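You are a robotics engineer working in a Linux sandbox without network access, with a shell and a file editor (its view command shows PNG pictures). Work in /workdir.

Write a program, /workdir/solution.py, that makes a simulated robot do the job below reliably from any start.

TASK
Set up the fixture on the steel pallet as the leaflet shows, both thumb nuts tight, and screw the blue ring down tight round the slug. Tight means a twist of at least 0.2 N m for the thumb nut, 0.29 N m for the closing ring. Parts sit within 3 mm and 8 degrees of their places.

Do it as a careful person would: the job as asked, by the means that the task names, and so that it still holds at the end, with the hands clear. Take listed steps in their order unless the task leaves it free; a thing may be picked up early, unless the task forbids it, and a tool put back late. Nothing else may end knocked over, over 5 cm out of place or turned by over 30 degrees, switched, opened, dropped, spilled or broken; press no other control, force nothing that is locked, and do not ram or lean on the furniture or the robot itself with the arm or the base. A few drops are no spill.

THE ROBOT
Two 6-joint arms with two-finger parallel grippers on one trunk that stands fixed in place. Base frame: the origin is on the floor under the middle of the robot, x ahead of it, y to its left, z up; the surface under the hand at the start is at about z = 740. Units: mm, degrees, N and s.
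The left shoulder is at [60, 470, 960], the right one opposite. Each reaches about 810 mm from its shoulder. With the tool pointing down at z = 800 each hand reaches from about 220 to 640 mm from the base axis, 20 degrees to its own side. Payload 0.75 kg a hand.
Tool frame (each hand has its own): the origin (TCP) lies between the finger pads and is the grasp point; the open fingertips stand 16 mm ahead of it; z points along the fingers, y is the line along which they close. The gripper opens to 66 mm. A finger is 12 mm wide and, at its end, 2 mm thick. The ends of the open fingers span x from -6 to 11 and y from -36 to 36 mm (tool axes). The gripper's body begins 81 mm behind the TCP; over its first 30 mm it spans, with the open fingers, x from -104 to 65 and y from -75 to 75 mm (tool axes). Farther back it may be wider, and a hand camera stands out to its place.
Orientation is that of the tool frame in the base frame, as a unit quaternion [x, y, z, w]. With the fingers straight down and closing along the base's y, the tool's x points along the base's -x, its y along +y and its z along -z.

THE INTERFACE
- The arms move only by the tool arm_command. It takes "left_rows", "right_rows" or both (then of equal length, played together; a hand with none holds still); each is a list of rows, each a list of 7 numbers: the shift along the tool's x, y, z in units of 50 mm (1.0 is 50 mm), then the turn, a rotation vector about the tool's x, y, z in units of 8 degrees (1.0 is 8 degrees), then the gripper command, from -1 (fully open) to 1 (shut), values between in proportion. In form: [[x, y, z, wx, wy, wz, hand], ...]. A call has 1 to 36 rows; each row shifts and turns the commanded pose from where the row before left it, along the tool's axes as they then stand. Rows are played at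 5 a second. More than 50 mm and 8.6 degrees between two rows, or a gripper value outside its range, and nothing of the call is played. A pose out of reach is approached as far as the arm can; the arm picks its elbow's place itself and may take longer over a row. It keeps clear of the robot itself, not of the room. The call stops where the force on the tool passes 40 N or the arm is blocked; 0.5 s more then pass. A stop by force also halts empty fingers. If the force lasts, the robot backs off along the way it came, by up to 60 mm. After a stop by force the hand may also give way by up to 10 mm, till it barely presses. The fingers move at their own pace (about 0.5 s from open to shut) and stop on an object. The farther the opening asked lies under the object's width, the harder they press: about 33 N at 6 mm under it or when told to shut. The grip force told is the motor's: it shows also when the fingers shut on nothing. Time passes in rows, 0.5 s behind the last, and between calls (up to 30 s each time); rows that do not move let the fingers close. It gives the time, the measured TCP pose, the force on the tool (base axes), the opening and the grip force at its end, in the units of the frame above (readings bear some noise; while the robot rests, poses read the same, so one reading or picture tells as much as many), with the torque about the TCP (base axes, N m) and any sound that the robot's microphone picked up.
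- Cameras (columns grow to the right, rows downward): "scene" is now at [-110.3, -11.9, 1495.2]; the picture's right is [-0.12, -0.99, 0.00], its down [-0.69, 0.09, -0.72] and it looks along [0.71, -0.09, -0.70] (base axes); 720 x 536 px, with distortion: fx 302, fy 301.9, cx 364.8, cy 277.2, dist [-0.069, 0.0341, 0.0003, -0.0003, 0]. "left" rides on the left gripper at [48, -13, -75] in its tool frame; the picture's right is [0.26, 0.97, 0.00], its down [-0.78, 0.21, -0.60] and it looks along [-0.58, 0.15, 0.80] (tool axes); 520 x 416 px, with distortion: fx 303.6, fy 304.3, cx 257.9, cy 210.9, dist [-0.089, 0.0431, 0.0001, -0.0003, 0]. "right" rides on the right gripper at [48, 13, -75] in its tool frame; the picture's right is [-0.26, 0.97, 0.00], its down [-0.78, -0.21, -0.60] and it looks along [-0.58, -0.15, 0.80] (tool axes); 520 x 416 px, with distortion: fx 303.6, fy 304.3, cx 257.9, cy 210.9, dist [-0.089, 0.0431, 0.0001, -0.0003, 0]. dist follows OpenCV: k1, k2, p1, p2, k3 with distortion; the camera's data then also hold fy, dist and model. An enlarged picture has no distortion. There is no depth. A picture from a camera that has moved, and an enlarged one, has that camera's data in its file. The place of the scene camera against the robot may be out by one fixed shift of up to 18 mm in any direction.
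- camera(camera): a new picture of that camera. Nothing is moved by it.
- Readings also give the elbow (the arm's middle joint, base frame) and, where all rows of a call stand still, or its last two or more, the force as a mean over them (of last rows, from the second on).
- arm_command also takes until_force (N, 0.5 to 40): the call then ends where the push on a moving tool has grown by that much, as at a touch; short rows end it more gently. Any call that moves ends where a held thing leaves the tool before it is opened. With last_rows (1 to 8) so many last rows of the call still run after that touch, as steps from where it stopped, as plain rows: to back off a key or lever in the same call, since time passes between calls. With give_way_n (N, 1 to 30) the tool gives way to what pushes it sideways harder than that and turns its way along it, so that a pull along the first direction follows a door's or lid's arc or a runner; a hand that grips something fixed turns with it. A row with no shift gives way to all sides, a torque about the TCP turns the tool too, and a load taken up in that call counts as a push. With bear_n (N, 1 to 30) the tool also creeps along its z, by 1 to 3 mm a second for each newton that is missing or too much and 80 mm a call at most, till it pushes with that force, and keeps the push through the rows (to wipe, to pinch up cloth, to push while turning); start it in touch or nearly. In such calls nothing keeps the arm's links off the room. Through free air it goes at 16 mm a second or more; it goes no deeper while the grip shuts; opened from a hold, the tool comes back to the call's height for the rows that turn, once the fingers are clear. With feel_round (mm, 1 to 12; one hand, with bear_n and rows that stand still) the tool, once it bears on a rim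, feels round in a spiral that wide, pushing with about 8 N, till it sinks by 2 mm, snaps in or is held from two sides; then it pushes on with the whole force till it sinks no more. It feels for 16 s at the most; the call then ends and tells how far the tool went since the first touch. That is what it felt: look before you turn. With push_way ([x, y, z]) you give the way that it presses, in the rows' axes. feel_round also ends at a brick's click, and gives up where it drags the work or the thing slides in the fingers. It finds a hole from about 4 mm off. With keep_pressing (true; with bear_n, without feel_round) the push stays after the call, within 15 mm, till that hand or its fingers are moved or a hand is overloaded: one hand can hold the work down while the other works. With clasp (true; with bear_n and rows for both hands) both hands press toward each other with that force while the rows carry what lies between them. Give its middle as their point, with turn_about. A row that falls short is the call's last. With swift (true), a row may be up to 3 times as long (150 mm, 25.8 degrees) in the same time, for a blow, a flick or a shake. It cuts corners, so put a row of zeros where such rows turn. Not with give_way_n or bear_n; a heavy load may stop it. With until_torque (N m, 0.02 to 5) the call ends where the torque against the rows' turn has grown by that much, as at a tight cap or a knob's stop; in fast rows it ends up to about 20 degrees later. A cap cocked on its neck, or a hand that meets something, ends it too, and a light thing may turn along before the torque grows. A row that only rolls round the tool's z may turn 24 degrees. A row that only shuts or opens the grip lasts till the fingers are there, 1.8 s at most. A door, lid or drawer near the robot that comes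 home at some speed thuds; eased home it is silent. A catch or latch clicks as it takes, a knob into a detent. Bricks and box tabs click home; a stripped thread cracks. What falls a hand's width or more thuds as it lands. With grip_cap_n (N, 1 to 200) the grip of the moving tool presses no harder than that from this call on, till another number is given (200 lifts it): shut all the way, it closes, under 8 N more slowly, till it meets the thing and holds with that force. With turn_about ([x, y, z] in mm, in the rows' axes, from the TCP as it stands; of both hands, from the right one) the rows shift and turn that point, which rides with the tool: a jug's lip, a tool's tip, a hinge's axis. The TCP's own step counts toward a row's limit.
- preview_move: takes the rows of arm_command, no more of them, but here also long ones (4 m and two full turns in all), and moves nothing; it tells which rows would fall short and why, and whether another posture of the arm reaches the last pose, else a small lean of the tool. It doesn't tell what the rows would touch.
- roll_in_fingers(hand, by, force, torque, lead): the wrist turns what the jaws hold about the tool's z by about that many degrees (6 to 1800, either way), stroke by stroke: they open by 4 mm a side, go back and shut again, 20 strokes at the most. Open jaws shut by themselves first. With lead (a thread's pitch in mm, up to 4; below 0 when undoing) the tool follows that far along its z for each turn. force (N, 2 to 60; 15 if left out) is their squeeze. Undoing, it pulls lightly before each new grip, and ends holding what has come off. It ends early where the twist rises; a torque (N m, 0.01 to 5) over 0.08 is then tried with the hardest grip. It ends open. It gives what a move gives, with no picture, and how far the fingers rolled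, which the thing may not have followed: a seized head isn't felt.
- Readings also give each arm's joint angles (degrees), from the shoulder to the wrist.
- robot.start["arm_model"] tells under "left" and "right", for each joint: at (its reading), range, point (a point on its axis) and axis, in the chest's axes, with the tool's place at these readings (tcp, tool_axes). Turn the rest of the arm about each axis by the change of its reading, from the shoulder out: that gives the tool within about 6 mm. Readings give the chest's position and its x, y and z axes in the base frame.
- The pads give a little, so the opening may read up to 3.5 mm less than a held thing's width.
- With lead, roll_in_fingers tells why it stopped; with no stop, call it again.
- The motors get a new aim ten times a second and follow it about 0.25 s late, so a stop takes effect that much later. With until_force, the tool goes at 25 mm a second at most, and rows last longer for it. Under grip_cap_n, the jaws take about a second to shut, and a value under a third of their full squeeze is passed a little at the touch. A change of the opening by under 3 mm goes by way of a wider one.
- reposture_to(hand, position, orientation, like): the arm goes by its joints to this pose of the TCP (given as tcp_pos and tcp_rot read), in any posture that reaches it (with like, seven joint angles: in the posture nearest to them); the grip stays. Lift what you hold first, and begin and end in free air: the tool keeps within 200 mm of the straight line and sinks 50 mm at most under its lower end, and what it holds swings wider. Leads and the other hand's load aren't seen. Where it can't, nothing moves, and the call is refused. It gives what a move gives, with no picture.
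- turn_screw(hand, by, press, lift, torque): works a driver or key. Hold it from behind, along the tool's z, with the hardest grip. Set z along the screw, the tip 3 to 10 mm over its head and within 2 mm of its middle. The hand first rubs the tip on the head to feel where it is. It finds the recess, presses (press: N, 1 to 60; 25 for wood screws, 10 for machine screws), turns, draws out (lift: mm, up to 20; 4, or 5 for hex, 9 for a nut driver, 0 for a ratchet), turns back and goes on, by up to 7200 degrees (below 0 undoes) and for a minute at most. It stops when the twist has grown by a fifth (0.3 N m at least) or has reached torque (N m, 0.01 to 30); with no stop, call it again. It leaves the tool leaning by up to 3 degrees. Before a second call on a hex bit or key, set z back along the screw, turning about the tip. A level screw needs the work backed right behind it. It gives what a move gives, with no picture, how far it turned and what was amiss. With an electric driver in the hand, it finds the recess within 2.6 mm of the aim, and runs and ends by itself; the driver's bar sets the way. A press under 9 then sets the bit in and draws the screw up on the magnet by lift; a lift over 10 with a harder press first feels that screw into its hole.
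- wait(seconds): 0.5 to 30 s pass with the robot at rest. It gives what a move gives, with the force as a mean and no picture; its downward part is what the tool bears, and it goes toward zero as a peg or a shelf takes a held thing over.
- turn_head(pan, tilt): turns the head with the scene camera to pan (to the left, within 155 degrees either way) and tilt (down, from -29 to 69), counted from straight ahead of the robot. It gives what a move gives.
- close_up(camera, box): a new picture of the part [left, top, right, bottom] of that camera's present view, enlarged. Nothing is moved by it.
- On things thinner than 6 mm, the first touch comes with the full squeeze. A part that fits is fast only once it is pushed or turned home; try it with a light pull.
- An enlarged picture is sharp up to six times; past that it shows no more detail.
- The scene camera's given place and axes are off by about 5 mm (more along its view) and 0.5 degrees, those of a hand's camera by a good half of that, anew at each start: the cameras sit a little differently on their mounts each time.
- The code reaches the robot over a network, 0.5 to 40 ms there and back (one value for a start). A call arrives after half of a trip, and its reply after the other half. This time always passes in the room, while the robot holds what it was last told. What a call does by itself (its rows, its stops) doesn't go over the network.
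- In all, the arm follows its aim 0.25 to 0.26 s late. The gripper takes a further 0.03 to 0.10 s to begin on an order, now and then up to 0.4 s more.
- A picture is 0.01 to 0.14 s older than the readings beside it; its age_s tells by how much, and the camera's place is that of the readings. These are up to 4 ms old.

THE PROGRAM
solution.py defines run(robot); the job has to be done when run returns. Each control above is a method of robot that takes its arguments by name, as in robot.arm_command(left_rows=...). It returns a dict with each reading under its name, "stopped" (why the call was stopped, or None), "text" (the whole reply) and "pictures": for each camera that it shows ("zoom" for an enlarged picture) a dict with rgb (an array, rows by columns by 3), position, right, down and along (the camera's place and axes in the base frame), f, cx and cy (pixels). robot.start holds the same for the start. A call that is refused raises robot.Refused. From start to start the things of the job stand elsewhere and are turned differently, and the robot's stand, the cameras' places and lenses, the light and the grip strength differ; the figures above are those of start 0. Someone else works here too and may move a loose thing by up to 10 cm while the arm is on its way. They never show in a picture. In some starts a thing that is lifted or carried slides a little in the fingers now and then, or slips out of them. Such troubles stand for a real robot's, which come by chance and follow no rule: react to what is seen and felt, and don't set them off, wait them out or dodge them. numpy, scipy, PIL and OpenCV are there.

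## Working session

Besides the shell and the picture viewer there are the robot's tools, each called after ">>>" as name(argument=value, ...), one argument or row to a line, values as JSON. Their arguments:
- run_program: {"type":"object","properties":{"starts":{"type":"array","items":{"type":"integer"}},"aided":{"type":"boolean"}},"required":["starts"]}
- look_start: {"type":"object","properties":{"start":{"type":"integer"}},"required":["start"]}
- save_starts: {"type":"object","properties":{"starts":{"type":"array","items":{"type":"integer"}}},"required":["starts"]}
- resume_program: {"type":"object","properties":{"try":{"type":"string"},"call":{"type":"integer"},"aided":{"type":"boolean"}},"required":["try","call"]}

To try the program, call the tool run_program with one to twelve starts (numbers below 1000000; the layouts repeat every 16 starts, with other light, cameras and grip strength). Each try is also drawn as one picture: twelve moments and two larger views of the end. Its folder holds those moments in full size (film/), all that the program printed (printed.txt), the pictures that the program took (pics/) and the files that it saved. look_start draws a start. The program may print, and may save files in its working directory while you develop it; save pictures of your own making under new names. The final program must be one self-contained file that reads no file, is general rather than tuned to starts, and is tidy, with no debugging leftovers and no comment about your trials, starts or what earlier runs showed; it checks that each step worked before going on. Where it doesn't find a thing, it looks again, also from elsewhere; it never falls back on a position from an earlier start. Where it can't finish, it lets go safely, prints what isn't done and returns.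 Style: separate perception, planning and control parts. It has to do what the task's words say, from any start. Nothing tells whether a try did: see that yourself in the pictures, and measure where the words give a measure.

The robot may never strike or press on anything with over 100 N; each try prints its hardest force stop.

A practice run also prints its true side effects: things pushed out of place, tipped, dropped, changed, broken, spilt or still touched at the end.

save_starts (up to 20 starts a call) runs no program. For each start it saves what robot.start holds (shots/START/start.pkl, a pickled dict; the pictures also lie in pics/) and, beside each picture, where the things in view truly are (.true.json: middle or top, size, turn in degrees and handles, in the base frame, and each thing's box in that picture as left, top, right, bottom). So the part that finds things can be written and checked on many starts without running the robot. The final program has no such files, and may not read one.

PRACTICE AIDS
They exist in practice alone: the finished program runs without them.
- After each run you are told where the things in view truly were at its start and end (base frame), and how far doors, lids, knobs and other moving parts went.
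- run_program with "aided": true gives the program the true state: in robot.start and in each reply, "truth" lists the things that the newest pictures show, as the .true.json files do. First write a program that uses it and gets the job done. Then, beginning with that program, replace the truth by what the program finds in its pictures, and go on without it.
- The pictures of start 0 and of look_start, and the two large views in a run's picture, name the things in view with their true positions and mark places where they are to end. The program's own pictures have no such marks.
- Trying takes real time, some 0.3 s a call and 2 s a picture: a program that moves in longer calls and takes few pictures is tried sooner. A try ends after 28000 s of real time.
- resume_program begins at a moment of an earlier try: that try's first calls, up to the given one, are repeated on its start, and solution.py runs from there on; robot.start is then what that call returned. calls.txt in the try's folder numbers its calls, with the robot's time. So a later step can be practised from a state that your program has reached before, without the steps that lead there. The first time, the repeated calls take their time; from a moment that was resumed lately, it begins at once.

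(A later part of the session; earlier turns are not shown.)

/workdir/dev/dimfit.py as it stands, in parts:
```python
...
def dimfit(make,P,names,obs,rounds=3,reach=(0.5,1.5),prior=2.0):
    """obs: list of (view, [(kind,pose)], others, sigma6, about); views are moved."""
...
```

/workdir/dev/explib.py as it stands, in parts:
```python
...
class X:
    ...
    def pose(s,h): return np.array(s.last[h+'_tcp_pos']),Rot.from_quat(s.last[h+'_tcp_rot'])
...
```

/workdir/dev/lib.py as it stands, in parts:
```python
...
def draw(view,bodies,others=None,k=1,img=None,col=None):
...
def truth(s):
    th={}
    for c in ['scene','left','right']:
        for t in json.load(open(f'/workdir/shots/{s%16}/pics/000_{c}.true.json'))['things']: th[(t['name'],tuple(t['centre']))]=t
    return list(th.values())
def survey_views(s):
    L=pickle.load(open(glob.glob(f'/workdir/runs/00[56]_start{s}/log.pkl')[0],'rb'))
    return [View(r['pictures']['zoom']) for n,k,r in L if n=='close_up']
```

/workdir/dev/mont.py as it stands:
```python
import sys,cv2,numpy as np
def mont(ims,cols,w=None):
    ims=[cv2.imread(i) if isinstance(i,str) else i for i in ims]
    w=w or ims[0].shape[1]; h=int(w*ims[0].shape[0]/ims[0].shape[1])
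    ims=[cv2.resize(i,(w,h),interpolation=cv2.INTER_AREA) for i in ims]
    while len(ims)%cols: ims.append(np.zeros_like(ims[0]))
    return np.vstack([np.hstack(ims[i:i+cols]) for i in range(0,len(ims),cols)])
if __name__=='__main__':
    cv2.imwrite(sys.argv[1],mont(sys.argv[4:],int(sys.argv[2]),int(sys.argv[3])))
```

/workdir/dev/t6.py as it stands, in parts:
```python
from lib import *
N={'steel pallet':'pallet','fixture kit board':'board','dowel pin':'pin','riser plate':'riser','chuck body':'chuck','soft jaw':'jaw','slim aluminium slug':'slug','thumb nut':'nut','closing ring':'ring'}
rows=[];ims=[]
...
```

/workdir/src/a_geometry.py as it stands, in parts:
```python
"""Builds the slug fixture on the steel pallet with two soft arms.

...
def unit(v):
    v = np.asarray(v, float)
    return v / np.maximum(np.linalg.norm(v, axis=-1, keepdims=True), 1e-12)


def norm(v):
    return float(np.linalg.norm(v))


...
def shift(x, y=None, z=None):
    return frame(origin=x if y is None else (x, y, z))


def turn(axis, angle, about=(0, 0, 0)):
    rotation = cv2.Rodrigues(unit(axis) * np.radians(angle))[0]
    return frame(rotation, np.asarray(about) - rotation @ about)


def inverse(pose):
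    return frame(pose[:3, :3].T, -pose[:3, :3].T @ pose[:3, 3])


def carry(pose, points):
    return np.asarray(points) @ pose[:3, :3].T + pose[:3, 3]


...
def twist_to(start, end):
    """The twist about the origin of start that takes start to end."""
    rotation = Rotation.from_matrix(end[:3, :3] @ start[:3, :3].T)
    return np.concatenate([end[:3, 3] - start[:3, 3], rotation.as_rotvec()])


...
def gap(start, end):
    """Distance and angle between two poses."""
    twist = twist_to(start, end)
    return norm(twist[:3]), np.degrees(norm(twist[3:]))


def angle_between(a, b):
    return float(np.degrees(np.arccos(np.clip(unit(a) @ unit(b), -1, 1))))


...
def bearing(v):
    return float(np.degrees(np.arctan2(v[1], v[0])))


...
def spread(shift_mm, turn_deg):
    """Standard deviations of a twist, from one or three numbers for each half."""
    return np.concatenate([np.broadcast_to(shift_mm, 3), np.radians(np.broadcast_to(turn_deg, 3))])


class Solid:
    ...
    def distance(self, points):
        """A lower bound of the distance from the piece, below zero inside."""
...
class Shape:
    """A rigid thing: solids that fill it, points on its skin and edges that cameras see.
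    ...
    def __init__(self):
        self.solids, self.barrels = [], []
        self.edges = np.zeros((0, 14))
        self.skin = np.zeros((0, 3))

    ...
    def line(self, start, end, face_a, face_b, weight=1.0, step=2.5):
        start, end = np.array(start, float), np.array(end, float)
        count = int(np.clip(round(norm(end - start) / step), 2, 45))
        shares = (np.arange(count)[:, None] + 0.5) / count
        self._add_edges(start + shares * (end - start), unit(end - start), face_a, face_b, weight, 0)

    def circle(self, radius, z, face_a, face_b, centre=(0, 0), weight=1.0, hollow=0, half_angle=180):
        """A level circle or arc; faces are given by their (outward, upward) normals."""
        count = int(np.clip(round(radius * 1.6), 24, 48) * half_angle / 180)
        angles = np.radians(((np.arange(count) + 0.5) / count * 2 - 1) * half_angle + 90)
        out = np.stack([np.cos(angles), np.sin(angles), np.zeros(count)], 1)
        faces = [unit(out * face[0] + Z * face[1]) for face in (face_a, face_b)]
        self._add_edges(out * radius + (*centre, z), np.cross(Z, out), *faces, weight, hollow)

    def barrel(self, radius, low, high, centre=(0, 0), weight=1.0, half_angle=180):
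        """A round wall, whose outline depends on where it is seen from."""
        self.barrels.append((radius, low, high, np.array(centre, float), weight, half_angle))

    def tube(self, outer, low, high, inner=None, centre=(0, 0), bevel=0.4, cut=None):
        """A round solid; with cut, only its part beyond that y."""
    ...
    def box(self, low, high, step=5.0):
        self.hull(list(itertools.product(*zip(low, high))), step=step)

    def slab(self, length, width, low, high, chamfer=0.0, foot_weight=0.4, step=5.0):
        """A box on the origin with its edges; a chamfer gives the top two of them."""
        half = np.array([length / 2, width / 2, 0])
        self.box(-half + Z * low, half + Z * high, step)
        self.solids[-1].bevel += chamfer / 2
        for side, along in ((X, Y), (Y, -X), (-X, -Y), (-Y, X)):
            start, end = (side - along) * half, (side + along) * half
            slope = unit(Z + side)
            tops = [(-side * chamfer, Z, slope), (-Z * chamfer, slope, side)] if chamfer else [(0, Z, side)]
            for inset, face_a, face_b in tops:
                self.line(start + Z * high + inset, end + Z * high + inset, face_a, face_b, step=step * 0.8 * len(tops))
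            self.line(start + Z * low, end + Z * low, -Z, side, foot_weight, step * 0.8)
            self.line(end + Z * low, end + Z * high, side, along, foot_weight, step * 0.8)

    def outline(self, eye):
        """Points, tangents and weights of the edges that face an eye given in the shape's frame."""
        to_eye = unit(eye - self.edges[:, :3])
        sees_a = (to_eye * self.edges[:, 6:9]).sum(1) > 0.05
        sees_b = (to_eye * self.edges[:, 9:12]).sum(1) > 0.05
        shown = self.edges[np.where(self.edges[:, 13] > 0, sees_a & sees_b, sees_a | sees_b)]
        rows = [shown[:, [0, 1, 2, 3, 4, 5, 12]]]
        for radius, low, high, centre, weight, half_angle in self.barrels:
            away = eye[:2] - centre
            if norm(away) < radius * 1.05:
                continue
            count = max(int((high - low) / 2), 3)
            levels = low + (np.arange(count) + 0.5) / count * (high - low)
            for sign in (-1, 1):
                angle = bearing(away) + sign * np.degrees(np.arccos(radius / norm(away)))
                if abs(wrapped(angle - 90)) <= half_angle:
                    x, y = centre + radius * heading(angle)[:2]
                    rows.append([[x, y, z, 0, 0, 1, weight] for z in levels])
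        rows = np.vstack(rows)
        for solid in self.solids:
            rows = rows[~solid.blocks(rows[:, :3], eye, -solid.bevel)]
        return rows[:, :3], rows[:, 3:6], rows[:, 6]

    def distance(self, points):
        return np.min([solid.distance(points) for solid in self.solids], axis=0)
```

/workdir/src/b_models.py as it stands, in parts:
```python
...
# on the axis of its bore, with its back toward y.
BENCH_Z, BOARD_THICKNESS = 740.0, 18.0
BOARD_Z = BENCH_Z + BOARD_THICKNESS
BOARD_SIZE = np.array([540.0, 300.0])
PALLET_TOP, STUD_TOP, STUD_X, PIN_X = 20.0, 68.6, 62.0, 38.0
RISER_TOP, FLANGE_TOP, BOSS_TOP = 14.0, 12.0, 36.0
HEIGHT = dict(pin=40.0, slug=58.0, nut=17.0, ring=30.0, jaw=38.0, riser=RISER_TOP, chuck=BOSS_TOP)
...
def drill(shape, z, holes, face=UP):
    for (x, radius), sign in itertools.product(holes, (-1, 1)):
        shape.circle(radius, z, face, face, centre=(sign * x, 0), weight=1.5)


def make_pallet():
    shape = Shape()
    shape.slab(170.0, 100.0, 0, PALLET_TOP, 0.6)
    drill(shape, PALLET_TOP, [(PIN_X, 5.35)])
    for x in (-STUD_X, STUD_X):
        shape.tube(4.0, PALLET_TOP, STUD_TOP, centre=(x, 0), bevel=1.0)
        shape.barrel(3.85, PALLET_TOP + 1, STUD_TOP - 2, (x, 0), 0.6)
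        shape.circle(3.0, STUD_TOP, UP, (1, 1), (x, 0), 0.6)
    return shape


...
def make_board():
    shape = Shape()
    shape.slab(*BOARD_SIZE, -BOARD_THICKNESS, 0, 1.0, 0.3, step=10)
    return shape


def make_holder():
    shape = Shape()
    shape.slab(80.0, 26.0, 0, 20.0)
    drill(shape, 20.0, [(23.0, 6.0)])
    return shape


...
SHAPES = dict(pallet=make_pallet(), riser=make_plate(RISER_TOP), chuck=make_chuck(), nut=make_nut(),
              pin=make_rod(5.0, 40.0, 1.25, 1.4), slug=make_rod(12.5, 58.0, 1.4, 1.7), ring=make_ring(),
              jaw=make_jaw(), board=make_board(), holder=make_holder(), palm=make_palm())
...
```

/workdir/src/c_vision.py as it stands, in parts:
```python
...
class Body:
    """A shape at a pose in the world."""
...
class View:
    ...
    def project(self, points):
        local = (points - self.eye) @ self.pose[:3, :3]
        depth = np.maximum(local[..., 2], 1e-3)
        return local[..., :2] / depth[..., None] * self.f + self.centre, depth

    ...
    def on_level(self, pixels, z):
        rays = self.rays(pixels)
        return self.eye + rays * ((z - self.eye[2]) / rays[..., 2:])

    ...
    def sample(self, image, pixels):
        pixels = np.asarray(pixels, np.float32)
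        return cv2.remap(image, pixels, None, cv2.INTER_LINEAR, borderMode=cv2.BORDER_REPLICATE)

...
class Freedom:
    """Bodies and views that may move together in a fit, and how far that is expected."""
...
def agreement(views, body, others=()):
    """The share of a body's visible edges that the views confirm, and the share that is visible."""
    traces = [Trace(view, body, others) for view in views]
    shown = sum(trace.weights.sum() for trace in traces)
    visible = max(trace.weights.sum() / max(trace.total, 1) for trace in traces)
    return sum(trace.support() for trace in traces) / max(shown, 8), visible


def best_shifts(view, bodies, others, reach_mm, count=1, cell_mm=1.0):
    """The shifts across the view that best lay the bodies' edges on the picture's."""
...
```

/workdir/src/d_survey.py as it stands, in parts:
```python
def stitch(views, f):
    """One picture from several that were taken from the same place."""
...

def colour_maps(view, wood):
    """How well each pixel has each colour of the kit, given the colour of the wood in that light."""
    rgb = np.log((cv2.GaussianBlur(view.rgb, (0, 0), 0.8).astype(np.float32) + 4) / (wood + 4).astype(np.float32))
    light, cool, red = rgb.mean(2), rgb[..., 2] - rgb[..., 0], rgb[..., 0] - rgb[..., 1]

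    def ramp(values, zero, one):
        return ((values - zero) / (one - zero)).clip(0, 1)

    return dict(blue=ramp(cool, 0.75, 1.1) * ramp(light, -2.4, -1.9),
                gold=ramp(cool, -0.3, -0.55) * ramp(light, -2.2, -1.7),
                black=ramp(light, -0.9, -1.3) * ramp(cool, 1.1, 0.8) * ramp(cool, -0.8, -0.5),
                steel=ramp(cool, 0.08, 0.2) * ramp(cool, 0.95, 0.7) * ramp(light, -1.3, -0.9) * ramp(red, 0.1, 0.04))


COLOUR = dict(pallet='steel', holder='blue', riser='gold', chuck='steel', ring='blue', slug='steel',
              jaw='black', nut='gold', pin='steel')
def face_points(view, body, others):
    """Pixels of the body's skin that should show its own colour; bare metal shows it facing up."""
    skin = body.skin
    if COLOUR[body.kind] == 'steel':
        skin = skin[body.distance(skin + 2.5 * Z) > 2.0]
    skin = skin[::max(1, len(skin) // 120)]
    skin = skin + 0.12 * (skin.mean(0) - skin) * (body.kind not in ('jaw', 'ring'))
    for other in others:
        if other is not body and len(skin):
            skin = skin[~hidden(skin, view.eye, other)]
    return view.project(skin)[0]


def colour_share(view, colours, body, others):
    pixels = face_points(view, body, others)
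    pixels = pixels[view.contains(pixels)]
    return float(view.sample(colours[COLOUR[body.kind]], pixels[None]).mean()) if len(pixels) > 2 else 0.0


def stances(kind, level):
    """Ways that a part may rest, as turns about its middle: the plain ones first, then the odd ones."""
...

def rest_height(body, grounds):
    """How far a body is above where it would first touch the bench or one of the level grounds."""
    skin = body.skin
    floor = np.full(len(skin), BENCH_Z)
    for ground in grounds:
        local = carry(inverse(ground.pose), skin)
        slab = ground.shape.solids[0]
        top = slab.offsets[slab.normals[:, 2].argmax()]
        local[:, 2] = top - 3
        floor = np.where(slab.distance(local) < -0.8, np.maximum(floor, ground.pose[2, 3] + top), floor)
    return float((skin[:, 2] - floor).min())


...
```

View /workdir/v/a.png

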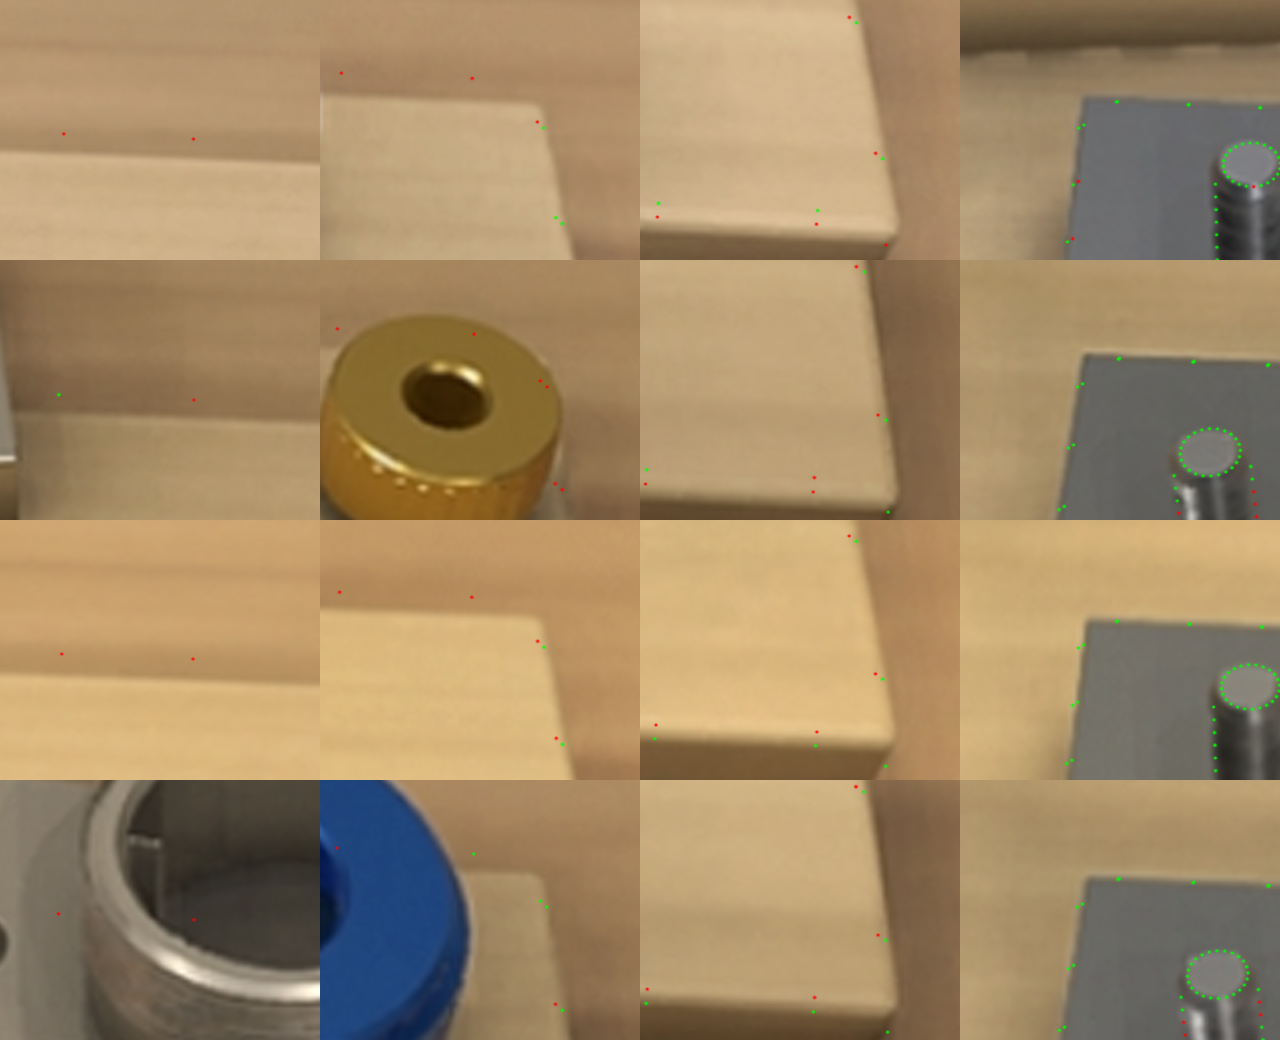

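```bash
cd /workdir/dev && cat > t7.py <<'EOF'
from dimfit import *
def make(P):
    a=Shape(); a.slab(P['pl'],P['pw'],0,P['pt'],P['pc']); drill(a,P['pt'],[(38,P['ph'])])
    for x in (-62,62):
        a.tube(4.0,P['pt'],P['st'],centre=(x,0),bevel=1.0); a.barrel(3.85,22,66,(x,0),0.6); a.circle(P['sr'],P['st'],UP,(1,1),(x,0),.6)
    b=Shape(); b.slab(P['bl'],P['bw'],P['b0'],P['bt'],0,.3,step=10); b.edges[:,0]+=P['bx']; b.edges[:,1]+=P['by']
    h=Shape(); h.slab(P['hl'],P['hw'],0,P['ht']); drill(h,P['ht'],[(P['hx'],P['hr'])]); h.edges[:,1]+=P['hy']
    return dict(pallet=a,board=b,holder=h,jaw=SHAPES['jaw'])
P=dict(pl=170,pw=100,pt=22,pc=.5,ph=5.35,st=69,sr=3.,bl=539,bw=298,b0=-18,bt=-.5,bx=0,by=0,hl=80,hw=27,ht=20,hx=23,hr=5.5,hy=0)
obs=[];T=[]
sh=make(P)
for s in range(0,16):
    V=survey_views(s); v=stitch(V,1700); T0=v.pose.copy(); pose,wood,pal,board,hold=pickle.load(open(f'/tmp/cal{s}.pkl','rb'))
    B=[Body('pallet',pal,sh['pallet']),Body('board',board,sh['board']),Body('holder',shift(-90,200,0)@pal,sh['holder'])]+[Body('jaw',shift(0,y,0)@pal@turn(Z,180)) for y in(-135,-210)]
    best=None
    for dz in (-16,0,16):
        v.pose=shift(T0[:3,2]*dz)@T0
        v.pose=shift(-best_shifts(v,B[:1],[],35,cell_mm=2)[0][1])@v.pose
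        fit([v],B,[Freedom([v],B[0].middle,spread(15,.5))],B,((4,4),)*2+WIDE)
        sc=sum(agreement([v],b,B)[0] for b in B)
        if best is None or sc>best[0]: best=(sc,v.pose.copy())
    v.pose=best[1]; T.append(T0)
    v.tw=np.r_[0,0,0,twist_to(T0,v.pose)[3:]]
    obs.append((v,[(b.kind,b.pose) for b in B],[],spread(10,.3),B[0].middle))
P=dimfit(make,P,list(P),obs,5,reach=(1,1.5))
sh=make(P)
for o,T0 in zip(obs,T):
    v=o[0]; B=[Body(k,t,sh[k]) for k,t in o[1]]; tw=twist_to(T0,v.pose); print(tw[:3],np.degrees(tw[3:]),np.array([agreement([v],b,B)[0] for b in B]))
EOF
time python3 t7.py
```

```text
pl=169.06(0.07)  pw=99.15(0.07)  pt=21.02(0.07)  pc=0.02(0.03)  ph=5.07(0.02)  st=68.28(0.11)  sr=2.85(0.04)  bl=535.63(0.26)  bw=296.28(0.22)  b0=-16.62(0.36)  bt=-0.27(0.35)  bx=-0.08(0.05)  by=1.14(0.27)  hl=79.80(0.07)  hw=27.74(0.05)  ht=15.72(0.18)  hx=22.96(0.02)  hr=5.48(0.02)  hy=-3.03(0.10)
[-3.5   7.99  6.51] [ 0.46  0.63 -0.06] [0.86 0.86 0.91 0.08 0.28]
[ 0.56 -3.64  1.61] [ 0.25 -0.27  0.3 ] [0.68 0.59 0.94 0.54 0.48]
[ 5.15 -9.87 -4.03] [0.3  0.03 0.63] [0.54 0.72 0.93 0.52 0.46]
[ 8.94 -5.77 -6.14] [ 0.19 -0.13  0.27] [0.73 0.66 0.92 0.57 0.36]
[ 5.93 -7.55 13.06] [ 0.01 -0.   -0.11] [0.78 0.73 0.93 0.5  0.43]
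[ 8.32 -7.06  9.13] [ 0.17  0.45 -0.43] [0.86 0.75 0.94 0.47 0.36]
[18.72  1.85  1.63] [-0.35  0.29 -0.07] [0.88 0.81 0.94 0.15 0.28]
[ 11.39   0.78 -10.53] [-0.46 -0.41 -0.08] [0.5  0.72 0.93 0.52 0.44]
[14.03  1.45  3.78] [-0.23  0.54 -0.56] [0.83 0.72 0.88 0.21 0.31]
[  7.24 -11.43  -3.9 ] [0.51 0.21 0.24] [0.68 0.5  0.93 0.45 0.44]
[-6.96 -8.02  6.6 ] [0.15 0.34 0.51] [0.65 0.64 0.93 0.54 0.44]
[-10.62  -0.82   4.72] [ 0.04  0.65 -0.2 ] [0.79 0.81 0.86 0.16 0.49]
[-6.63  2.83 -5.3 ] [-0.09 -0.05  0.19] [0.49 0.64 0.92 0.53 0.44]
[  8.42 -10.19  -0.71] [0.15 0.18 0.64] [0.76 0.72 0.92 0.44 0.35]
[ 8.89  6.41 -2.61] [-0.33  0.33 -0.16] [0.85 0.74 0.91 0.12 0.15]
[ 12.38 -10.79  -3.51] [0.29 0.38 0.43] [0.64 0.58 0.88 0.52 0.43]
real	0m21.809s
user	0m21.740s
sys	0m1.477s
```

```bash
cd /workdir/dev && sed -i "s/shift(0,y,0)@pal@turn(Z,180)/shift(-10,y,0)@pal@turn(Z,180)/; s/pt=22,pc=.5/pt=20.5,pc=.5/" t7.py && time python3 t7.py
```

```text
pl=169.79(0.05)  pw=99.83(0.06)  pt=21.55(0.04)  pc=-0.02(0.02)  ph=5.15(0.02)  st=69.18(0.08)  sr=2.91(0.03)  bl=538.82(0.23)  bw=298.97(0.19)  b0=-17.26(0.32)  bt=-0.70(0.31)  bx=-0.14(0.04)  by=0.51(0.23)  hl=79.70(0.06)  hw=27.71(0.05)  ht=19.64(0.09)  hx=22.98(0.02)  hr=5.49(0.02)  hy=-0.09(0.06)
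[-8.76  6.99  8.65] [0.51 0.43 0.  ] [0.88 0.89 0.92 0.73 0.65]
[-3.84  8.51  9.72] [-0.43 -0.19 -0.15] [0.93 0.89 0.97 0.86 0.82]
[ 2.02 -2.62  6.36] [-0.13  0.27  0.34] [0.9  0.83 0.95 0.8  0.75]
[ 5.16 -0.55  2.13] [-0.18 -0.04  0.09] [0.88 0.87 0.95 0.88 0.85]
[ 1.36 -2.37 20.44] [-0.31  0.03 -0.31] [0.89 0.87 0.94 0.79 0.76]
[ 3.47 -2.87 14.23] [-0.08  0.38 -0.59] [0.89 0.88 0.97 0.81 0.85]
[13.46  1.21  3.69] [-0.32  0.07  0.  ] [0.92 0.88 0.94 0.81 0.72]
[9.13 4.53 2.13] [-0.76 -0.07 -0.23] [0.91 0.88 0.94 0.82 0.73]
[8.72 0.09 5.56] [-0.15  0.33 -0.48] [0.88 0.8  0.92 0.73 0.64]
[3.23 0.36 4.51] [-0.16  0.33 -0.2 ] [0.93 0.82 0.96 0.73 0.74]
[-11.19  -0.84  14.96] [-0.26  0.44  0.21] [0.87 0.86 0.97 0.8  0.76]
[-15.02   1.27   9.85] [-0.13  0.6  -0.28] [0.89 0.88 0.98 0.62 0.8 ]
[-8.36  6.2   8.14] [-0.37  0.36  0.07] [0.91 0.89 0.97 0.84 0.73]
[ 4.57 -4.03  7.45] [-0.27  0.26  0.43] [0.9  0.89 0.94 0.8  0.78]
[4.08 6.15 0.71] [-0.34  0.19 -0.14] [0.89 0.76 0.95 0.84 0.81]
[ 8.65 -2.64  5.19] [-0.19  0.51  0.11] [0.9  0.85 0.91 0.79 0.78]
real	0m21.360s
user	0m21.309s
sys	0m1.451s
```

```bash
cd /workdir && python3 - <<'EOF'
p='src/a_geometry.py'; s=open(p).read()
old=s[s.index("    def slab(self"):s.index("    def outline(self")]
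new='''    def slab(self, length, width, low, high, foot_weight=0.4, step=5.0):
        """A box on the origin with its edges."""
        half = np.array([length / 2, width / 2, 0])
        self.box(-half + Z * low, half + Z * high, step)
        self.deck = high
        for side, along in ((X, Y), (Y, -X), (-X, -Y), (-Y, X)):
            start, end = (side - along) * half, (side + along) * half
            self.line(start + Z * high, end + Z * high, Z, side, step=step * 0.8)
            self.line(start + Z * low, end + Z * low, -Z, side, foot_weight, step * 0.8)
            self.line(end + Z * low, end + Z * high, side, along, foot_weight, step * 0.8)

'''
s=s.replace(old,new)
s=s.replace("        self.solids, self.barrels = [], []\n","        self.solids, self.barrels, self.deck = [], [], None\n")
open(p,'w').write(s)
p='src/b_models.py'; s=open(p).read()
s=s.replace("shape.slab(*BOARD_SIZE, -BOARD_THICKNESS, 0, 1.0, 0.3, step=10)","shape.slab(*BOARD_SIZE, -BOARD_THICKNESS, -0.5, 0.3, step=10)\n    shape.deck = 0.0")
s=s.replace("np.array([540.0, 300.0])","np.array([539.0, 299.0])")
s=s.replace("shape.slab(80.0, 26.0, 0, 20.0)\n    drill(shape, 20.0, [(23.0, 6.0)])","shape.slab(79.8, 27.8, 0, 19.8)\n    drill(shape, 19.8, [(23.0, 5.5)])")
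s=s.replace("shape.slab(170.0, 100.0, 0, PALLET_TOP, 0.6)","shape.slab(169.8, 99.8, 0, PALLET_TOP - 0.3)").replace("20.0, 68.6, 62.0","22.0, 69.2, 62.0").replace("(PIN_X, 5.35)","(PIN_X, 5.25)")
open(p,'w').write(s)

p='src/d_survey.py'; s=open(p).read()
head=s[:s.index("def rest_height")]
head=head.replace('''red, 0.1, 0.04))
''','''red, 0.1, 0.04),
                paper=ramp(cool, 0.12, 0.25) * ramp(cool, 0.95, 0.7) * ramp(light, -0.05, 0.1),
                wood=ramp(np.abs(cool + 0.03), 0.3, 0.18) * ramp(light, -1.1, -0.8))
''')
tail='''def ground_levels(points, grounds):
    """The height of the bench or of the highest of the grounds under each point."""
    floor = np.full(len(points), BENCH_Z)
    for ground in grounds:
        local = carry(inverse(ground.pose), points)
        local[:, 2] = ground.shape.deck - 4
        inside = ground.shape.solids[0].distance(local) < -0.8
        floor = np.where(inside, np.maximum(floor, ground.pose[2, 3] + ground.shape.deck), floor)
    return floor


def rest_height(body, grounds):
    """How far a body is above where it would first touch the ground."""
    skin = body.skin
    return float((skin[:, 2] - ground_levels(skin, grounds)).min())


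def rest_poses(body, eye, grounds):
    """The places along the line of sight where a body could rest: on a ground or beside it."""
    way = unit(body.middle - eye)
    way = way / -way[2]
    start = shift(way * (body.skin[:, 2].min() - BENCH_Z)) @ body.pose
    lifts = np.arange(0.0, 46.0, 2.0)
    heights = np.array([rest_height(body.at(shift(-way * lift) @ start), grounds) for lift in lifts])
    free = heights > -1.5
    firsts = np.flatnonzero(free & ~np.r_[False, free[:-1]])
    poses = [shift(-way * (lifts[i] - heights[i] * (heights[i] < 2.5))) @ start for i in firsts]
    return poses or [body.pose]


def overlap(body, others):
    """How deep a body lies in any of the others."""
    skin = body.skin
    near = [other for other in others if other is not body
            and norm(other.middle - body.middle) < other.shape.radius + body.shape.radius]
    return max([0.0] + [-min(other.distance(skin).min(), body.distance(other.skin).min()) for other in near])


def cover(view, bodies):
    """A mask of the pixels that the bodies take up."""
    mask = np.zeros(view.rgb.shape[:2], np.uint8)
    for body in bodies:
        for solid in body.shape.solids:
            skin = body.shape.skin[solid.distance(body.shape.skin) < 0.5]
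            pixels = view.project(carry(body.pose, skin))[0].clip(-5000, 5000)
            cv2.fillConvexPoly(mask, cv2.convexHull(pixels.round().astype(np.int32)), 1)
    return mask


class Finder:
    """Looks for parts in one view of the bench."""

    def __init__(self, view, board=None):
        self.view, self.board = view, board
        self.scale = view.f / norm(view.on_level(view.size / 2, BOARD_Z) - view.eye)
        self.colours = colour_maps(view, self.wood_colour())
        self.paper = self.printed_sheets()

    def wood_colour(self):
        grid = np.stack(np.meshgrid(np.linspace(-1, 1, 40), np.linspace(-1, 1, 24)), -1).reshape(-1, 2)
        if self.board:
            pixels = self.view.project(carry(self.board.pose, np.c_[grid * (BOARD_SIZE / 2 - 15), 0 * grid[:, 0]]))[0]
        else:
            pixels = self.view.size / 2 * (1 + 0.6 * grid)
        return np.median(self.view.sample(self.view.rgb, pixels[None])[0], axis=0)

    def printed_sheets(self):
        """A mask of the leaflets, whose pictures look like parts."""
        sheets = np.zeros(self.view.rgb.shape[:2], np.uint8)
        white = cv2.morphologyEx((self.colours['paper'] > 0.5).astype(np.uint8), cv2.MORPH_CLOSE, np.ones((5, 5)))
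        for contour in cv2.findContours(white, cv2.RETR_EXTERNAL, cv2.CHAIN_APPROX_SIMPLE)[0]:
            if cv2.contourArea(contour) > (50 * self.scale) ** 2 and contour[:, 0, 1].min() < 0.06 * self.view.size[1]:
                cv2.fillConvexPoly(sheets, cv2.convexHull(contour), 1)
        return sheets

    def spots(self, kind, known, count):
        """Pixels round which the part's colour gathers and no known thing accounts for it."""
        taken = cover(self.view, [body for body in known if body.kind != 'board'])
        colour = self.colours[COLOUR[kind]] * (1 - cv2.dilate(taken | self.paper, np.ones((3, 3))))
        size = dict(pin=2.5, slug=7, nut=7, jaw=11, ring=16, holder=16).get(kind, 24) * self.scale
        mass = blur(colour, size) - 0.8 * blur(colour, 2.5 * size) * (SHAPES[kind].radius < 45)
        rows, columns = np.nonzero((mass >= cv2.dilate(mass, np.ones((int(2 * size) + 1,) * 2))) & (mass > 0.04))
        pixels = np.stack([columns, rows], 1)[np.argsort(-mass[rows, columns])]
        points = self.view.on_level(pixels, BOARD_Z + 10)
        if self.board:
            beyond = np.abs(carry(inverse(self.board.pose), points)[:, :2]) - BOARD_SIZE / 2
            order = np.argsort(beyond.max(1) > 85, kind='stable')
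            pixels, points = pixels[order], points[order]
        return pixels[points[:, 0] > BENCH_NEAR][:count]

    def guesses(self, kind, spot, level, known):
        """Rough poses of a part near a pixel, with their scores."""
        view, shape = self.view, SHAPES[kind]
        point = view.on_level(spot, BOARD_Z + 10)
        way = unit(point - view.eye)
        near = [body for body in known if body.kind != 'board'
                and norm(body.middle - point) < body.shape.radius + shape.radius + 60]
        anchor = Z * HEIGHT[kind] if kind in ('pin', 'slug') and level == 0 else shape.middle
        result = []
        for stance in stances(kind, level):
            body = Body(kind, shift(point) @ stance @ shift(-anchor))
            foot = BOARD_Z if level == 0 else BOARD_Z - 10
            body.pose = shift(way / way[2] * (foot - body.skin[:, 2].min())) @ body.pose
            for score, move in best_shifts(view, [body], [], 8 + 0.4 * shape.radius, 2, 0.9 + shape.radius / 70):
                result.append((score, body.at(shift(move) @ body.pose)))
        result.sort(key=lambda entry: -entry[0])
        result = [(score * (0.5 + colour_share(view, self.colours, body, near)), body) for score, body in result[:20]]
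        return sorted(result, key=lambda entry: -entry[0])[:2 if level == 0 else 5]

    def refine(self, rough, level, known):
        """Fits a rough pose, keeping the part on its ground; gives the best score and body."""
        view, best = self.view, (0.0, rough)
        grounds = [body for body in known if body.kind in ('board', 'holder', 'pallet')]
        tilt = 0.05 if level == 0 else 8
        for pose in rest_poses(rough, view.eye, grounds):
            body = rough.at(pose)
            for rounds in (WIDE[:3], FINE):
                fit([view], [body], [Freedom([body], body.middle, spread((6, 6, 0.1), (tilt, tilt, 8)))], known, rounds)
                body.pose = min(rest_poses(body, view.eye, grounds), key=lambda p: gap(p, body.pose)[0])
            share, visible = agreement([view], body, known)
            colour = colour_share(view, self.colours, body, known)
            foot = view.project(body.middle * (1, 1, 0) + Z * body.skin[:, 2].min())[0]
            sound = overlap(body, known) < 3.5 and not view.sample(self.paper, foot[None, None]).any()
            score = share * min(1.0, 0.5 + colour) * min(1.0, 0.55 + visible) * sound
            best = max(best, (score, body), key=lambda entry: entry[0])
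        return best

    def find(self, kind, known, sure=0.75):
        """The likeliest pose of a part of this kind that is not among the known things, with its score."""
        best = (0.0, None)
        spots = self.spots(kind, known, 14 if kind == 'pin' else 6)
        for level in range(3):
            guesses = [guess for spot in spots for guess in self.guesses(kind, spot, level, known)]
            for _, rough in sorted(guesses, key=lambda entry: -entry[0])[:10]:
                score, body = self.refine(rough, level, known)
                if score - 0.03 * level > best[0]:
                    best = (score - 0.03 * level, body)
                if best[0] > sure + 0.1:
                    break
            if best[0] > sure:
                break
        return best


def locate_kit(view):
    """Finds the pallet and the board, and corrects the view's pose by their known sizes."""
    finder, start, best = Finder(view), view.pose, (0.0,)
    guesses = [guess for spot in finder.spots('pallet', [], 4) for guess in finder.guesses('pallet', spot, 0, [])]
    for _, rough in sorted(guesses, key=lambda entry: -entry[0])[:3]:
        for climb in (0, 14, -14):
            view.pose = shift(Z * climb) @ start
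            pixel = finder.view.project(shift(Z * climb)[:3, 3] + rough.middle)[0]
            middle = view.on_level(pixel, BOARD_Z + rough.shape.middle[2])
            pallet = rough.at(shift(middle - rough.middle) @ rough.pose)
            fit([view], [pallet], [Freedom([pallet], middle, spread((6, 6, 0.01), (0.01, 0.01, 5)))])
            board = Body('board', pallet.pose)
            move = best_shifts(view, [board], [pallet], 45, cell_mm=2.0)[0][1]
            board.pose = shift(view.on_level(view.project(board.pose[:3, 3] + move)[0], BOARD_Z) * (1, 1, 0)
                               - board.pose[:3, 3] * (1, 1, 0)) @ board.pose
            freedoms = [Freedom([body], body.middle, spread((15, 15, 0.01), (0.01, 0.01, 2))) for body in (pallet, board)]
            freedoms.append(Freedom([view], view.eye, spread((0.01, 0.01, 12), (0.4, 0.4, 0.01))))
            fit([view], [pallet, board], freedoms, [pallet], ((4, 4),) + WIDE)
            score = min(agreement([view], body, [pallet])[0] for body in (pallet, board))
            best = max(best, (score, view.pose, pallet, board), key=lambda entry: entry[0])
        if best[0] > 0.65:
            break
    view.pose = best[1] if best[0] else start
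    return best[2:] if best[0] > 0.45 else None
'''
head=head.replace("def colour_maps",'''def blur(image, size):
    """A wide Gaussian blur, worked out on a smaller copy."""
    step = max(1.0, size / 3)
    small = cv2.resize(image, None, fx=1 / step, fy=1 / step, interpolation=cv2.INTER_AREA)
    return cv2.resize(cv2.GaussianBlur(small, (0, 0), size / step), image.shape[::-1], interpolation=cv2.INTER_CUBIC)


def colour_maps''')
open(p,'w').write(head+tail)
p='src/b_models.py'; s=open(p).read()
s=s.replace("BENCH_Z, BOARD_THICKNESS = 740.0, 18.0","BENCH_Z, BENCH_NEAR, BOARD_THICKNESS = 740.0, 205.0, 18.0")
open(p,'w').write(s)
EOF
cd dev && cat > t9.py <<'EOF'
from lib import *
N={'steel pallet':'pallet','fixture kit board':'board','dowel pin':'pin','riser plate':'riser','chuck body':'chuck','soft jaw':'jaw','slim aluminium slug':'slug','thumb nut':'nut','closing ring':'ring'}
for s in map(int,sys.argv[1:]):
    t0=time.time(); v=stitch(survey_views(s),1250); th=[t for t in truth(s) if t['name'] in N]
    pal,board=locate_kit(v); t1=time.time()
    off=np.array([t for t in th if t['name']=='steel pallet'][0]['centre'])-pal.middle
    F=Finder(v,board); known=[pal,board]; out=[]
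    for kind in ('holder','riser','chuck','ring','slug','jaw','jaw','nut','nut','pin','pin'):
        sc,b=F.find(kind,known)
        if b is None: out.append(kind+' NONE'); continue
        known.append(b)
        if kind=='holder': out.append(f'hold {sc:.2f}'); continue
        t=min([t for t in th if N[t['name']]==kind],key=lambda t:norm(t['centre']-b.middle-off))
        e=b.middle+off-t['centre']; tl=angle_between(b.axis,Z); 
        bad=norm(e)>3.5 or abs(tl-t['tilt'])>5 or sc<.7
        out.append(f"{kind} {sc:.2f}"+(f" !!{e.round(0)} tilt {tl:.0f}/{t['tilt']}" if bad else ''))
    print(s,off.round(0),f'{t1-t0:.1f}s {time.time()-t1:.1f}s',' '.join(out),flush=True)
    im=draw(v,known); im[F.paper>0]//=2; cv2.imwrite(f'/workdir/v/s{s}.png',im)
    pickle.dump((v.pose,[(b.kind,b.pose) for b in known]),open(f'/tmp/world{s}.pkl','wb'))
EOF
export OMP_NUM_THREADS=1 OPENBLAS_NUM_THREADS=1; (python3 t9.py 0 1 2 3 4 5 6 7 > /tmp/o1 2>&1 &  python3 t9.py 8 9 10 11 12 13 14 15 > /tmp/o2 2>&1; wait); cat /tmp/o1 /tmp/o2
```

```text
Traceback (most recent call last):
  File "/workdir/dev/t9.py", line 5, in <module>
    pal,board=locate_kit(v); t1=time.time()
    ^^^^^^^^^
TypeError: cannot unpack non-iterable NoneType object
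/workdir/src/d_survey.py:56: RuntimeWarning: Mean of empty slice.
  skin = skin + 0.12 * (skin.mean(0) - skin) * (body.kind not in ('jaw', 'ring'))
numpy/_core/_methods.py:136: RuntimeWarning: invalid value encountered in divide
  ret = um.true_divide(
8 [ 8. -4. -1.] 1.0s 18.1s hold 0.93 riser 0.83 chuck 0.74 ring 0.70 !![ 2. -1. -1.] tilt 0/0 slug 0.61 !![ 2. -2. -0.] tilt 90/90 jaw 0.78 jaw 0.70 nut 0.76 nut 0.73 pin 0.69 !![-0.  1. -1.] tilt 0/0 pin 0.65 !![-1. -0. -1.] tilt 0/0
Traceback (most recent call last):
  File "/workdir/dev/t9.py", line 5, in <module>
    pal,board=locate_kit(v); t1=time.time()
    ^^^^^^^^^
TypeError: cannot unpack non-iterable NoneType object
```

```bash
cd /workdir/dev && cat > t8.py <<'EOF'
from lib import *
ims=[]
for s in (0,9):
    v=stitch(survey_views(s),1250); F=Finder(v); print(F.wood_colour(),F.scale)
    sp=F.spots('pallet',[],4); print(sp)
    g=[g for spot in sp for g in F.guesses('pallet',spot,0,[])]
    for sc,b in g: print(round(sc,2),b.middle,bearing(b.pose[:2,0]))
    C=F.colours
    im=(255*np.stack([C['blue']+C['steel']*.6,C['gold']*.8+C['steel']*.6+C['wood']*.3,C['gold']+C['black']+C['steel']*.6],-1).clip(0,1)).astype(np.uint8)
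    im[F.paper>0]//=2
    ims.append(im)
cv2.imwrite('/workdir/v/a.png',mont(ims,1,900))
EOF
python3 t8.py
```

```text
[156. 127.  96.] 1.358911257514882
[[1471  249]
 [1470  249]
 [1469  249]
 [1469  248]]
0.35 [ 620.84 -466.55  813.2 ] 150.0
0.32 [ 601.52 -525.29  834.88] 150.0
0.35 [ 620.23 -467.64  813.85] 150.0
0.33 [ 601.47 -524.53  834.88] 150.0
0.35 [ 620.19 -466.84  813.89] 150.0
0.33 [ 548.66 -467.87  744.4 ] 0.0
0.35 [ 621.28 -467.11  813.94] 150.0
0.32 [ 602.98 -527.37  837.68] 145.0
[193. 157. 112.] 1.3571402294577313
[[1268    1]
 [1272    1]
 [1275    1]
 [1268    2]]
0.33 [ 829.22 -452.08  790.12] 160.0
0.32 [ 764.87 -544.83  772.55] 160.0
0.31 [ 829.48 -455.52  790.08] 160.0
0.31 [ 806.42 -524.81  805.21] 70.0
0.34 [ 761.75 -551.37  769.01] 150.0
0.33 [ 814.27 -490.45  790.77] 160.0
0.33 [ 829.43 -451.46  792.03] 160.0
0.32 [ 763.47 -544.42  772.59] 160.0
```

View /workdir/v/a.png

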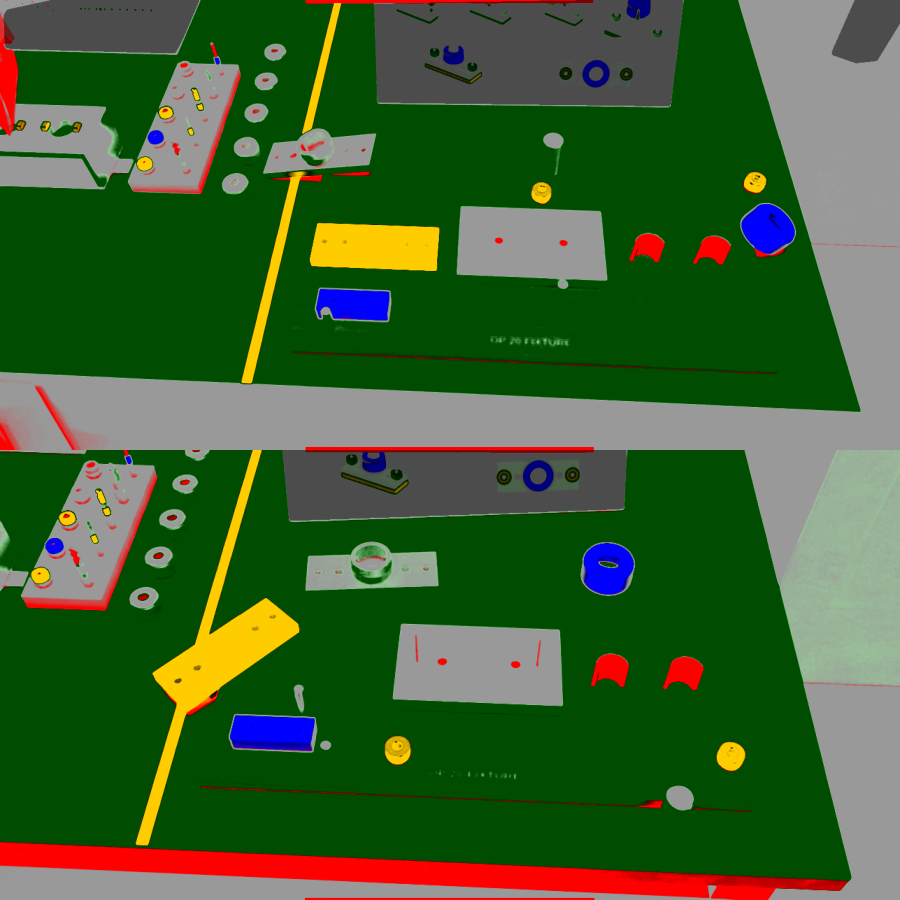

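```bash
cd /workdir && python3 - <<'EOF'
p='src/d_survey.py'; s=open(p).read()
s=s.replace("""        self.paper = self.printed_sheets()
""","""        self.paper = self.printed_sheets()
        self.bench = self.bench_top()
""")
s=s.replace('''    def spots(self''','''    def bench_top(self):
        """A mask of the bench, with all that stands on it."""
        wood = (np.maximum(self.colours['wood'], self.colours['gold']) > 0.5).astype(np.uint8)
        wood = cv2.morphologyEx(cv2.morphologyEx(wood, cv2.MORPH_OPEN, np.ones((3, 3))), cv2.MORPH_CLOSE, np.ones((7, 7)))
        contour = max(cv2.findContours(wood, cv2.RETR_EXTERNAL, cv2.CHAIN_APPROX_SIMPLE)[0], key=cv2.contourArea)
        return cv2.fillConvexPoly(np.zeros_like(wood), cv2.convexHull(contour), 1)

    def spots(self''')
s=s.replace("""        colour = self.colours[COLOUR[kind]] * (1 - cv2.dilate(taken | self.paper, np.ones((3, 3))))
""","""        colour = self.colours[COLOUR[kind]] * cv2.erode(self.bench & ~(taken | self.paper), np.ones((5, 5)))
""")
s=s.replace("""        mass = blur(colour, size) - 0.8 * blur(colour, 2.5 * size) * (SHAPES[kind].radius < 45)
""","""        mass = blur(colour, size) - 0.8 * blur(colour, 2.5 * size)
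""")
s=s.replace("return pixels[points[:, 0] > BENCH_NEAR][:count]","return pixels[:count]").replace("""            order = np.argsort(beyond.max(1) > 85, kind='stable')
            pixels, points = pixels[order], points[order]
""","""            pixels = pixels[np.argsort(beyond.max(1) > 85, kind='stable')]
""").replace("""        points = self.view.on_level(pixels, BOARD_Z + 10)
        if self.board:
""","""        if self.board:
            points = self.view.on_level(pixels, BOARD_Z + 10)
""")
s=s.replace("""    skin = skin[::max(1, len(skin) // 120)]
    skin = skin + 0.12 * (skin.mean(0) - skin) * (body.kind not in ('jaw', 'ring'))
""","""    skin = skin[::max(1, len(skin) // 120)]
    if len(skin) and body.kind not in ('jaw', 'ring'):
        skin = skin + 0.12 * (skin.mean(0) - skin)
""")
open(p,'w').write(s)
p='src/b_models.py'; s=open(p).read()
s=s.replace("BENCH_Z, BENCH_NEAR, BOARD_THICKNESS = 740.0, 205.0, 18.0","BENCH_Z, BOARD_THICKNESS = 740.0, 18.0")
open(p,'w').write(s)
EOF
cd dev; sed -i 's/ or sc<.7$/ or sc<.55/' t9.py; export OMP_NUM_THREADS=1 OPENBLAS_NUM_THREADS=1; (python3 t9.py 0 1 2 3 4 5 6 7 > /tmp/o1 2>&1 &  python3 t9.py 8 9 10 11 12 13 14 15 > /tmp/o2 2>&1; wait); cat /tmp/o1 /tmp/o2
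```

```text
0 [-9.  8. -1.] 1.3s 17.5s hold 0.88 riser 0.88 chuck 0.74 ring 0.75 slug 0.63 jaw 0.79 jaw 0.69 nut 0.76 nut 0.74 pin 0.53 !![456. 149. -19.] tilt 0/0 pin 0.50 !![337. 156. -27.] tilt 71/0
1 [-4.  6. -1.] 0.9s 6.1s hold 0.97 riser 0.94 chuck 0.85 ring 0.74 slug 0.66 jaw 0.88 jaw 0.83 nut 0.79 nut 0.78 pin 0.81 pin 0.65
2 [ 2.  0. -1.] 0.9s 7.7s hold 0.96 riser 0.92 chuck 0.81 ring 0.69 slug 0.73 jaw 0.86 jaw 0.78 nut 0.75 nut 0.52 !![-79. 591.   5.] tilt 71/0 pin 0.80 pin 0.78
3 [ 5. -1. -1.] 1.0s 9.4s hold 0.97 riser 0.89 chuck 0.86 ring 0.70 slug 0.68 jaw 0.89 jaw 0.89 nut 0.76 nut 0.75 pin 0.77 pin 0.74
4 [ 2. -7. -1.] 0.9s 9.0s hold 0.94 riser 0.87 chuck 0.76 ring 0.74 slug 0.59 jaw 0.87 jaw 0.85 nut 0.79 nut 0.78 pin 0.74 pin 0.62
5 [  4. -10.  -1.] 0.9s 7.8s hold 0.98 riser 0.94 chuck 0.84 ring 0.77 slug 0.66 jaw 0.88 jaw 0.79 nut 0.80 nut 0.75 !![-0. -3. -1.] tilt 31/47 pin 0.69 pin 0.51 !![ 235. -212.  -19.] tilt 0/0
6 [13.  1. -1.] 1.0s 9.6s hold 0.92 riser 0.91 chuck 0.85 ring 0.73 slug 0.69 jaw 0.85 jaw 0.72 nut 0.75 nut 0.73 pin 0.81 pin 0.52 !![ -33. -457.  -29.] tilt 75/0
7 [ 9.  1. -1.] 1.0s 11.6s hold 0.95 riser 0.89 chuck 0.86 ring 0.74 slug 0.79 jaw 0.85 jaw 0.73 nut 0.77 nut 0.74 pin 0.71 pin 0.37 !![ 149. -581.  -27.] tilt 71/0
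8 [ 8. -4. -1.] 1.1s 17.3s hold 0.93 riser 0.83 chuck 0.74 ring 0.70 slug 0.61 jaw 0.78 jaw 0.70 nut 0.76 nut 0.73 pin 0.69 pin 0.65
9 [ 3. -2. -1.] 1.0s 5.4s hold 0.96 riser 0.90 chuck 0.83 ring 0.76 slug 0.73 jaw 0.85 jaw 0.80 nut 0.82 nut 0.78 pin 0.82 pin 0.74
10 [-11.   1.  -1.] 1.0s 9.1s hold 0.96 riser 0.90 chuck 0.83 ring 0.72 slug 0.69 jaw 0.86 jaw 0.82 nut 0.77 nut 0.70 pin 0.72 pin 0.56
11 [-15.  -2.  -1.] 1.0s 5.7s hold 0.97 riser 0.94 chuck 0.81 ring 0.78 slug 0.68 jaw 0.87 jaw 0.82 nut 0.81 nut 0.79 pin 0.83 !![ 18.   5. -19.] tilt 0/0 pin 0.73
12 [-8.  6. -1.] 1.2s 13.9s hold 0.93 riser 0.59 !![-7. -4.  6.] tilt 17/14 chuck 0.86 ring 0.79 slug 0.77 jaw 0.86 jaw 0.75 nut 0.81 nut 0.75 pin 0.76 pin 0.72
13 [ 4. -1. -1.] 0.9s 8.5s hold 0.95 riser 0.91 chuck 0.81 ring 0.76 slug 0.65 jaw 0.86 jaw 0.87 nut 0.77 nut 0.69 pin 0.68 pin 0.58
14 [ 4.  4. -1.] 1.2s 12.0s hold 0.96 riser 0.91 chuck 0.85 ring 0.74 slug 0.39 !![  -7. -496.  -35.] tilt 90/0 jaw 0.88 jaw 0.88 nut 0.72 nut 0.69 pin 0.71 pin 0.70
15 [ 9. -2. -1.] 1.2s 9.1s hold 0.94 riser 0.92 chuck 0.81 ring 0.74 slug 0.75 jaw 0.84 jaw 0.82 nut 0.78 nut 0.70 pin 0.80 pin 0.75
```

```bash
cd /workdir/dev && cat > t8.py <<'EOF'
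from lib import *
ims=[]
for s,p in ((0,(284,174,778)),(0,(330,-83,778)),(2,(622,-308,751)),(5,(299,-103,752)),(5,(417,-46,778)),(6,(286,112,778)),(7,(288,190,778)),(11,(550,166,778)),(12,(348,244,759)),(14,(550,171,787)),(13,(573,63,751)),(10,(336,240,778))):
    v=stitch(survey_views(s),1250); pose,B=pickle.load(open(f'/tmp/world{s}.pkl','rb')); B=[Body(*b) for b in B]
    u=v.project(np.array(p,float))[0]; v.pose=pose
    im=draw(v,B,k=2); ims.append(cv2.getRectSubPix(im,(320,300),(float(u[0]*2),float(u[1]*2))))
cv2.imwrite('/workdir/v/a.png',np.vstack([np.hstack(ims[i:i+4]) for i in range(0,12,4)]))
EOF
python3 t8.py
```

```text
(no output)
```

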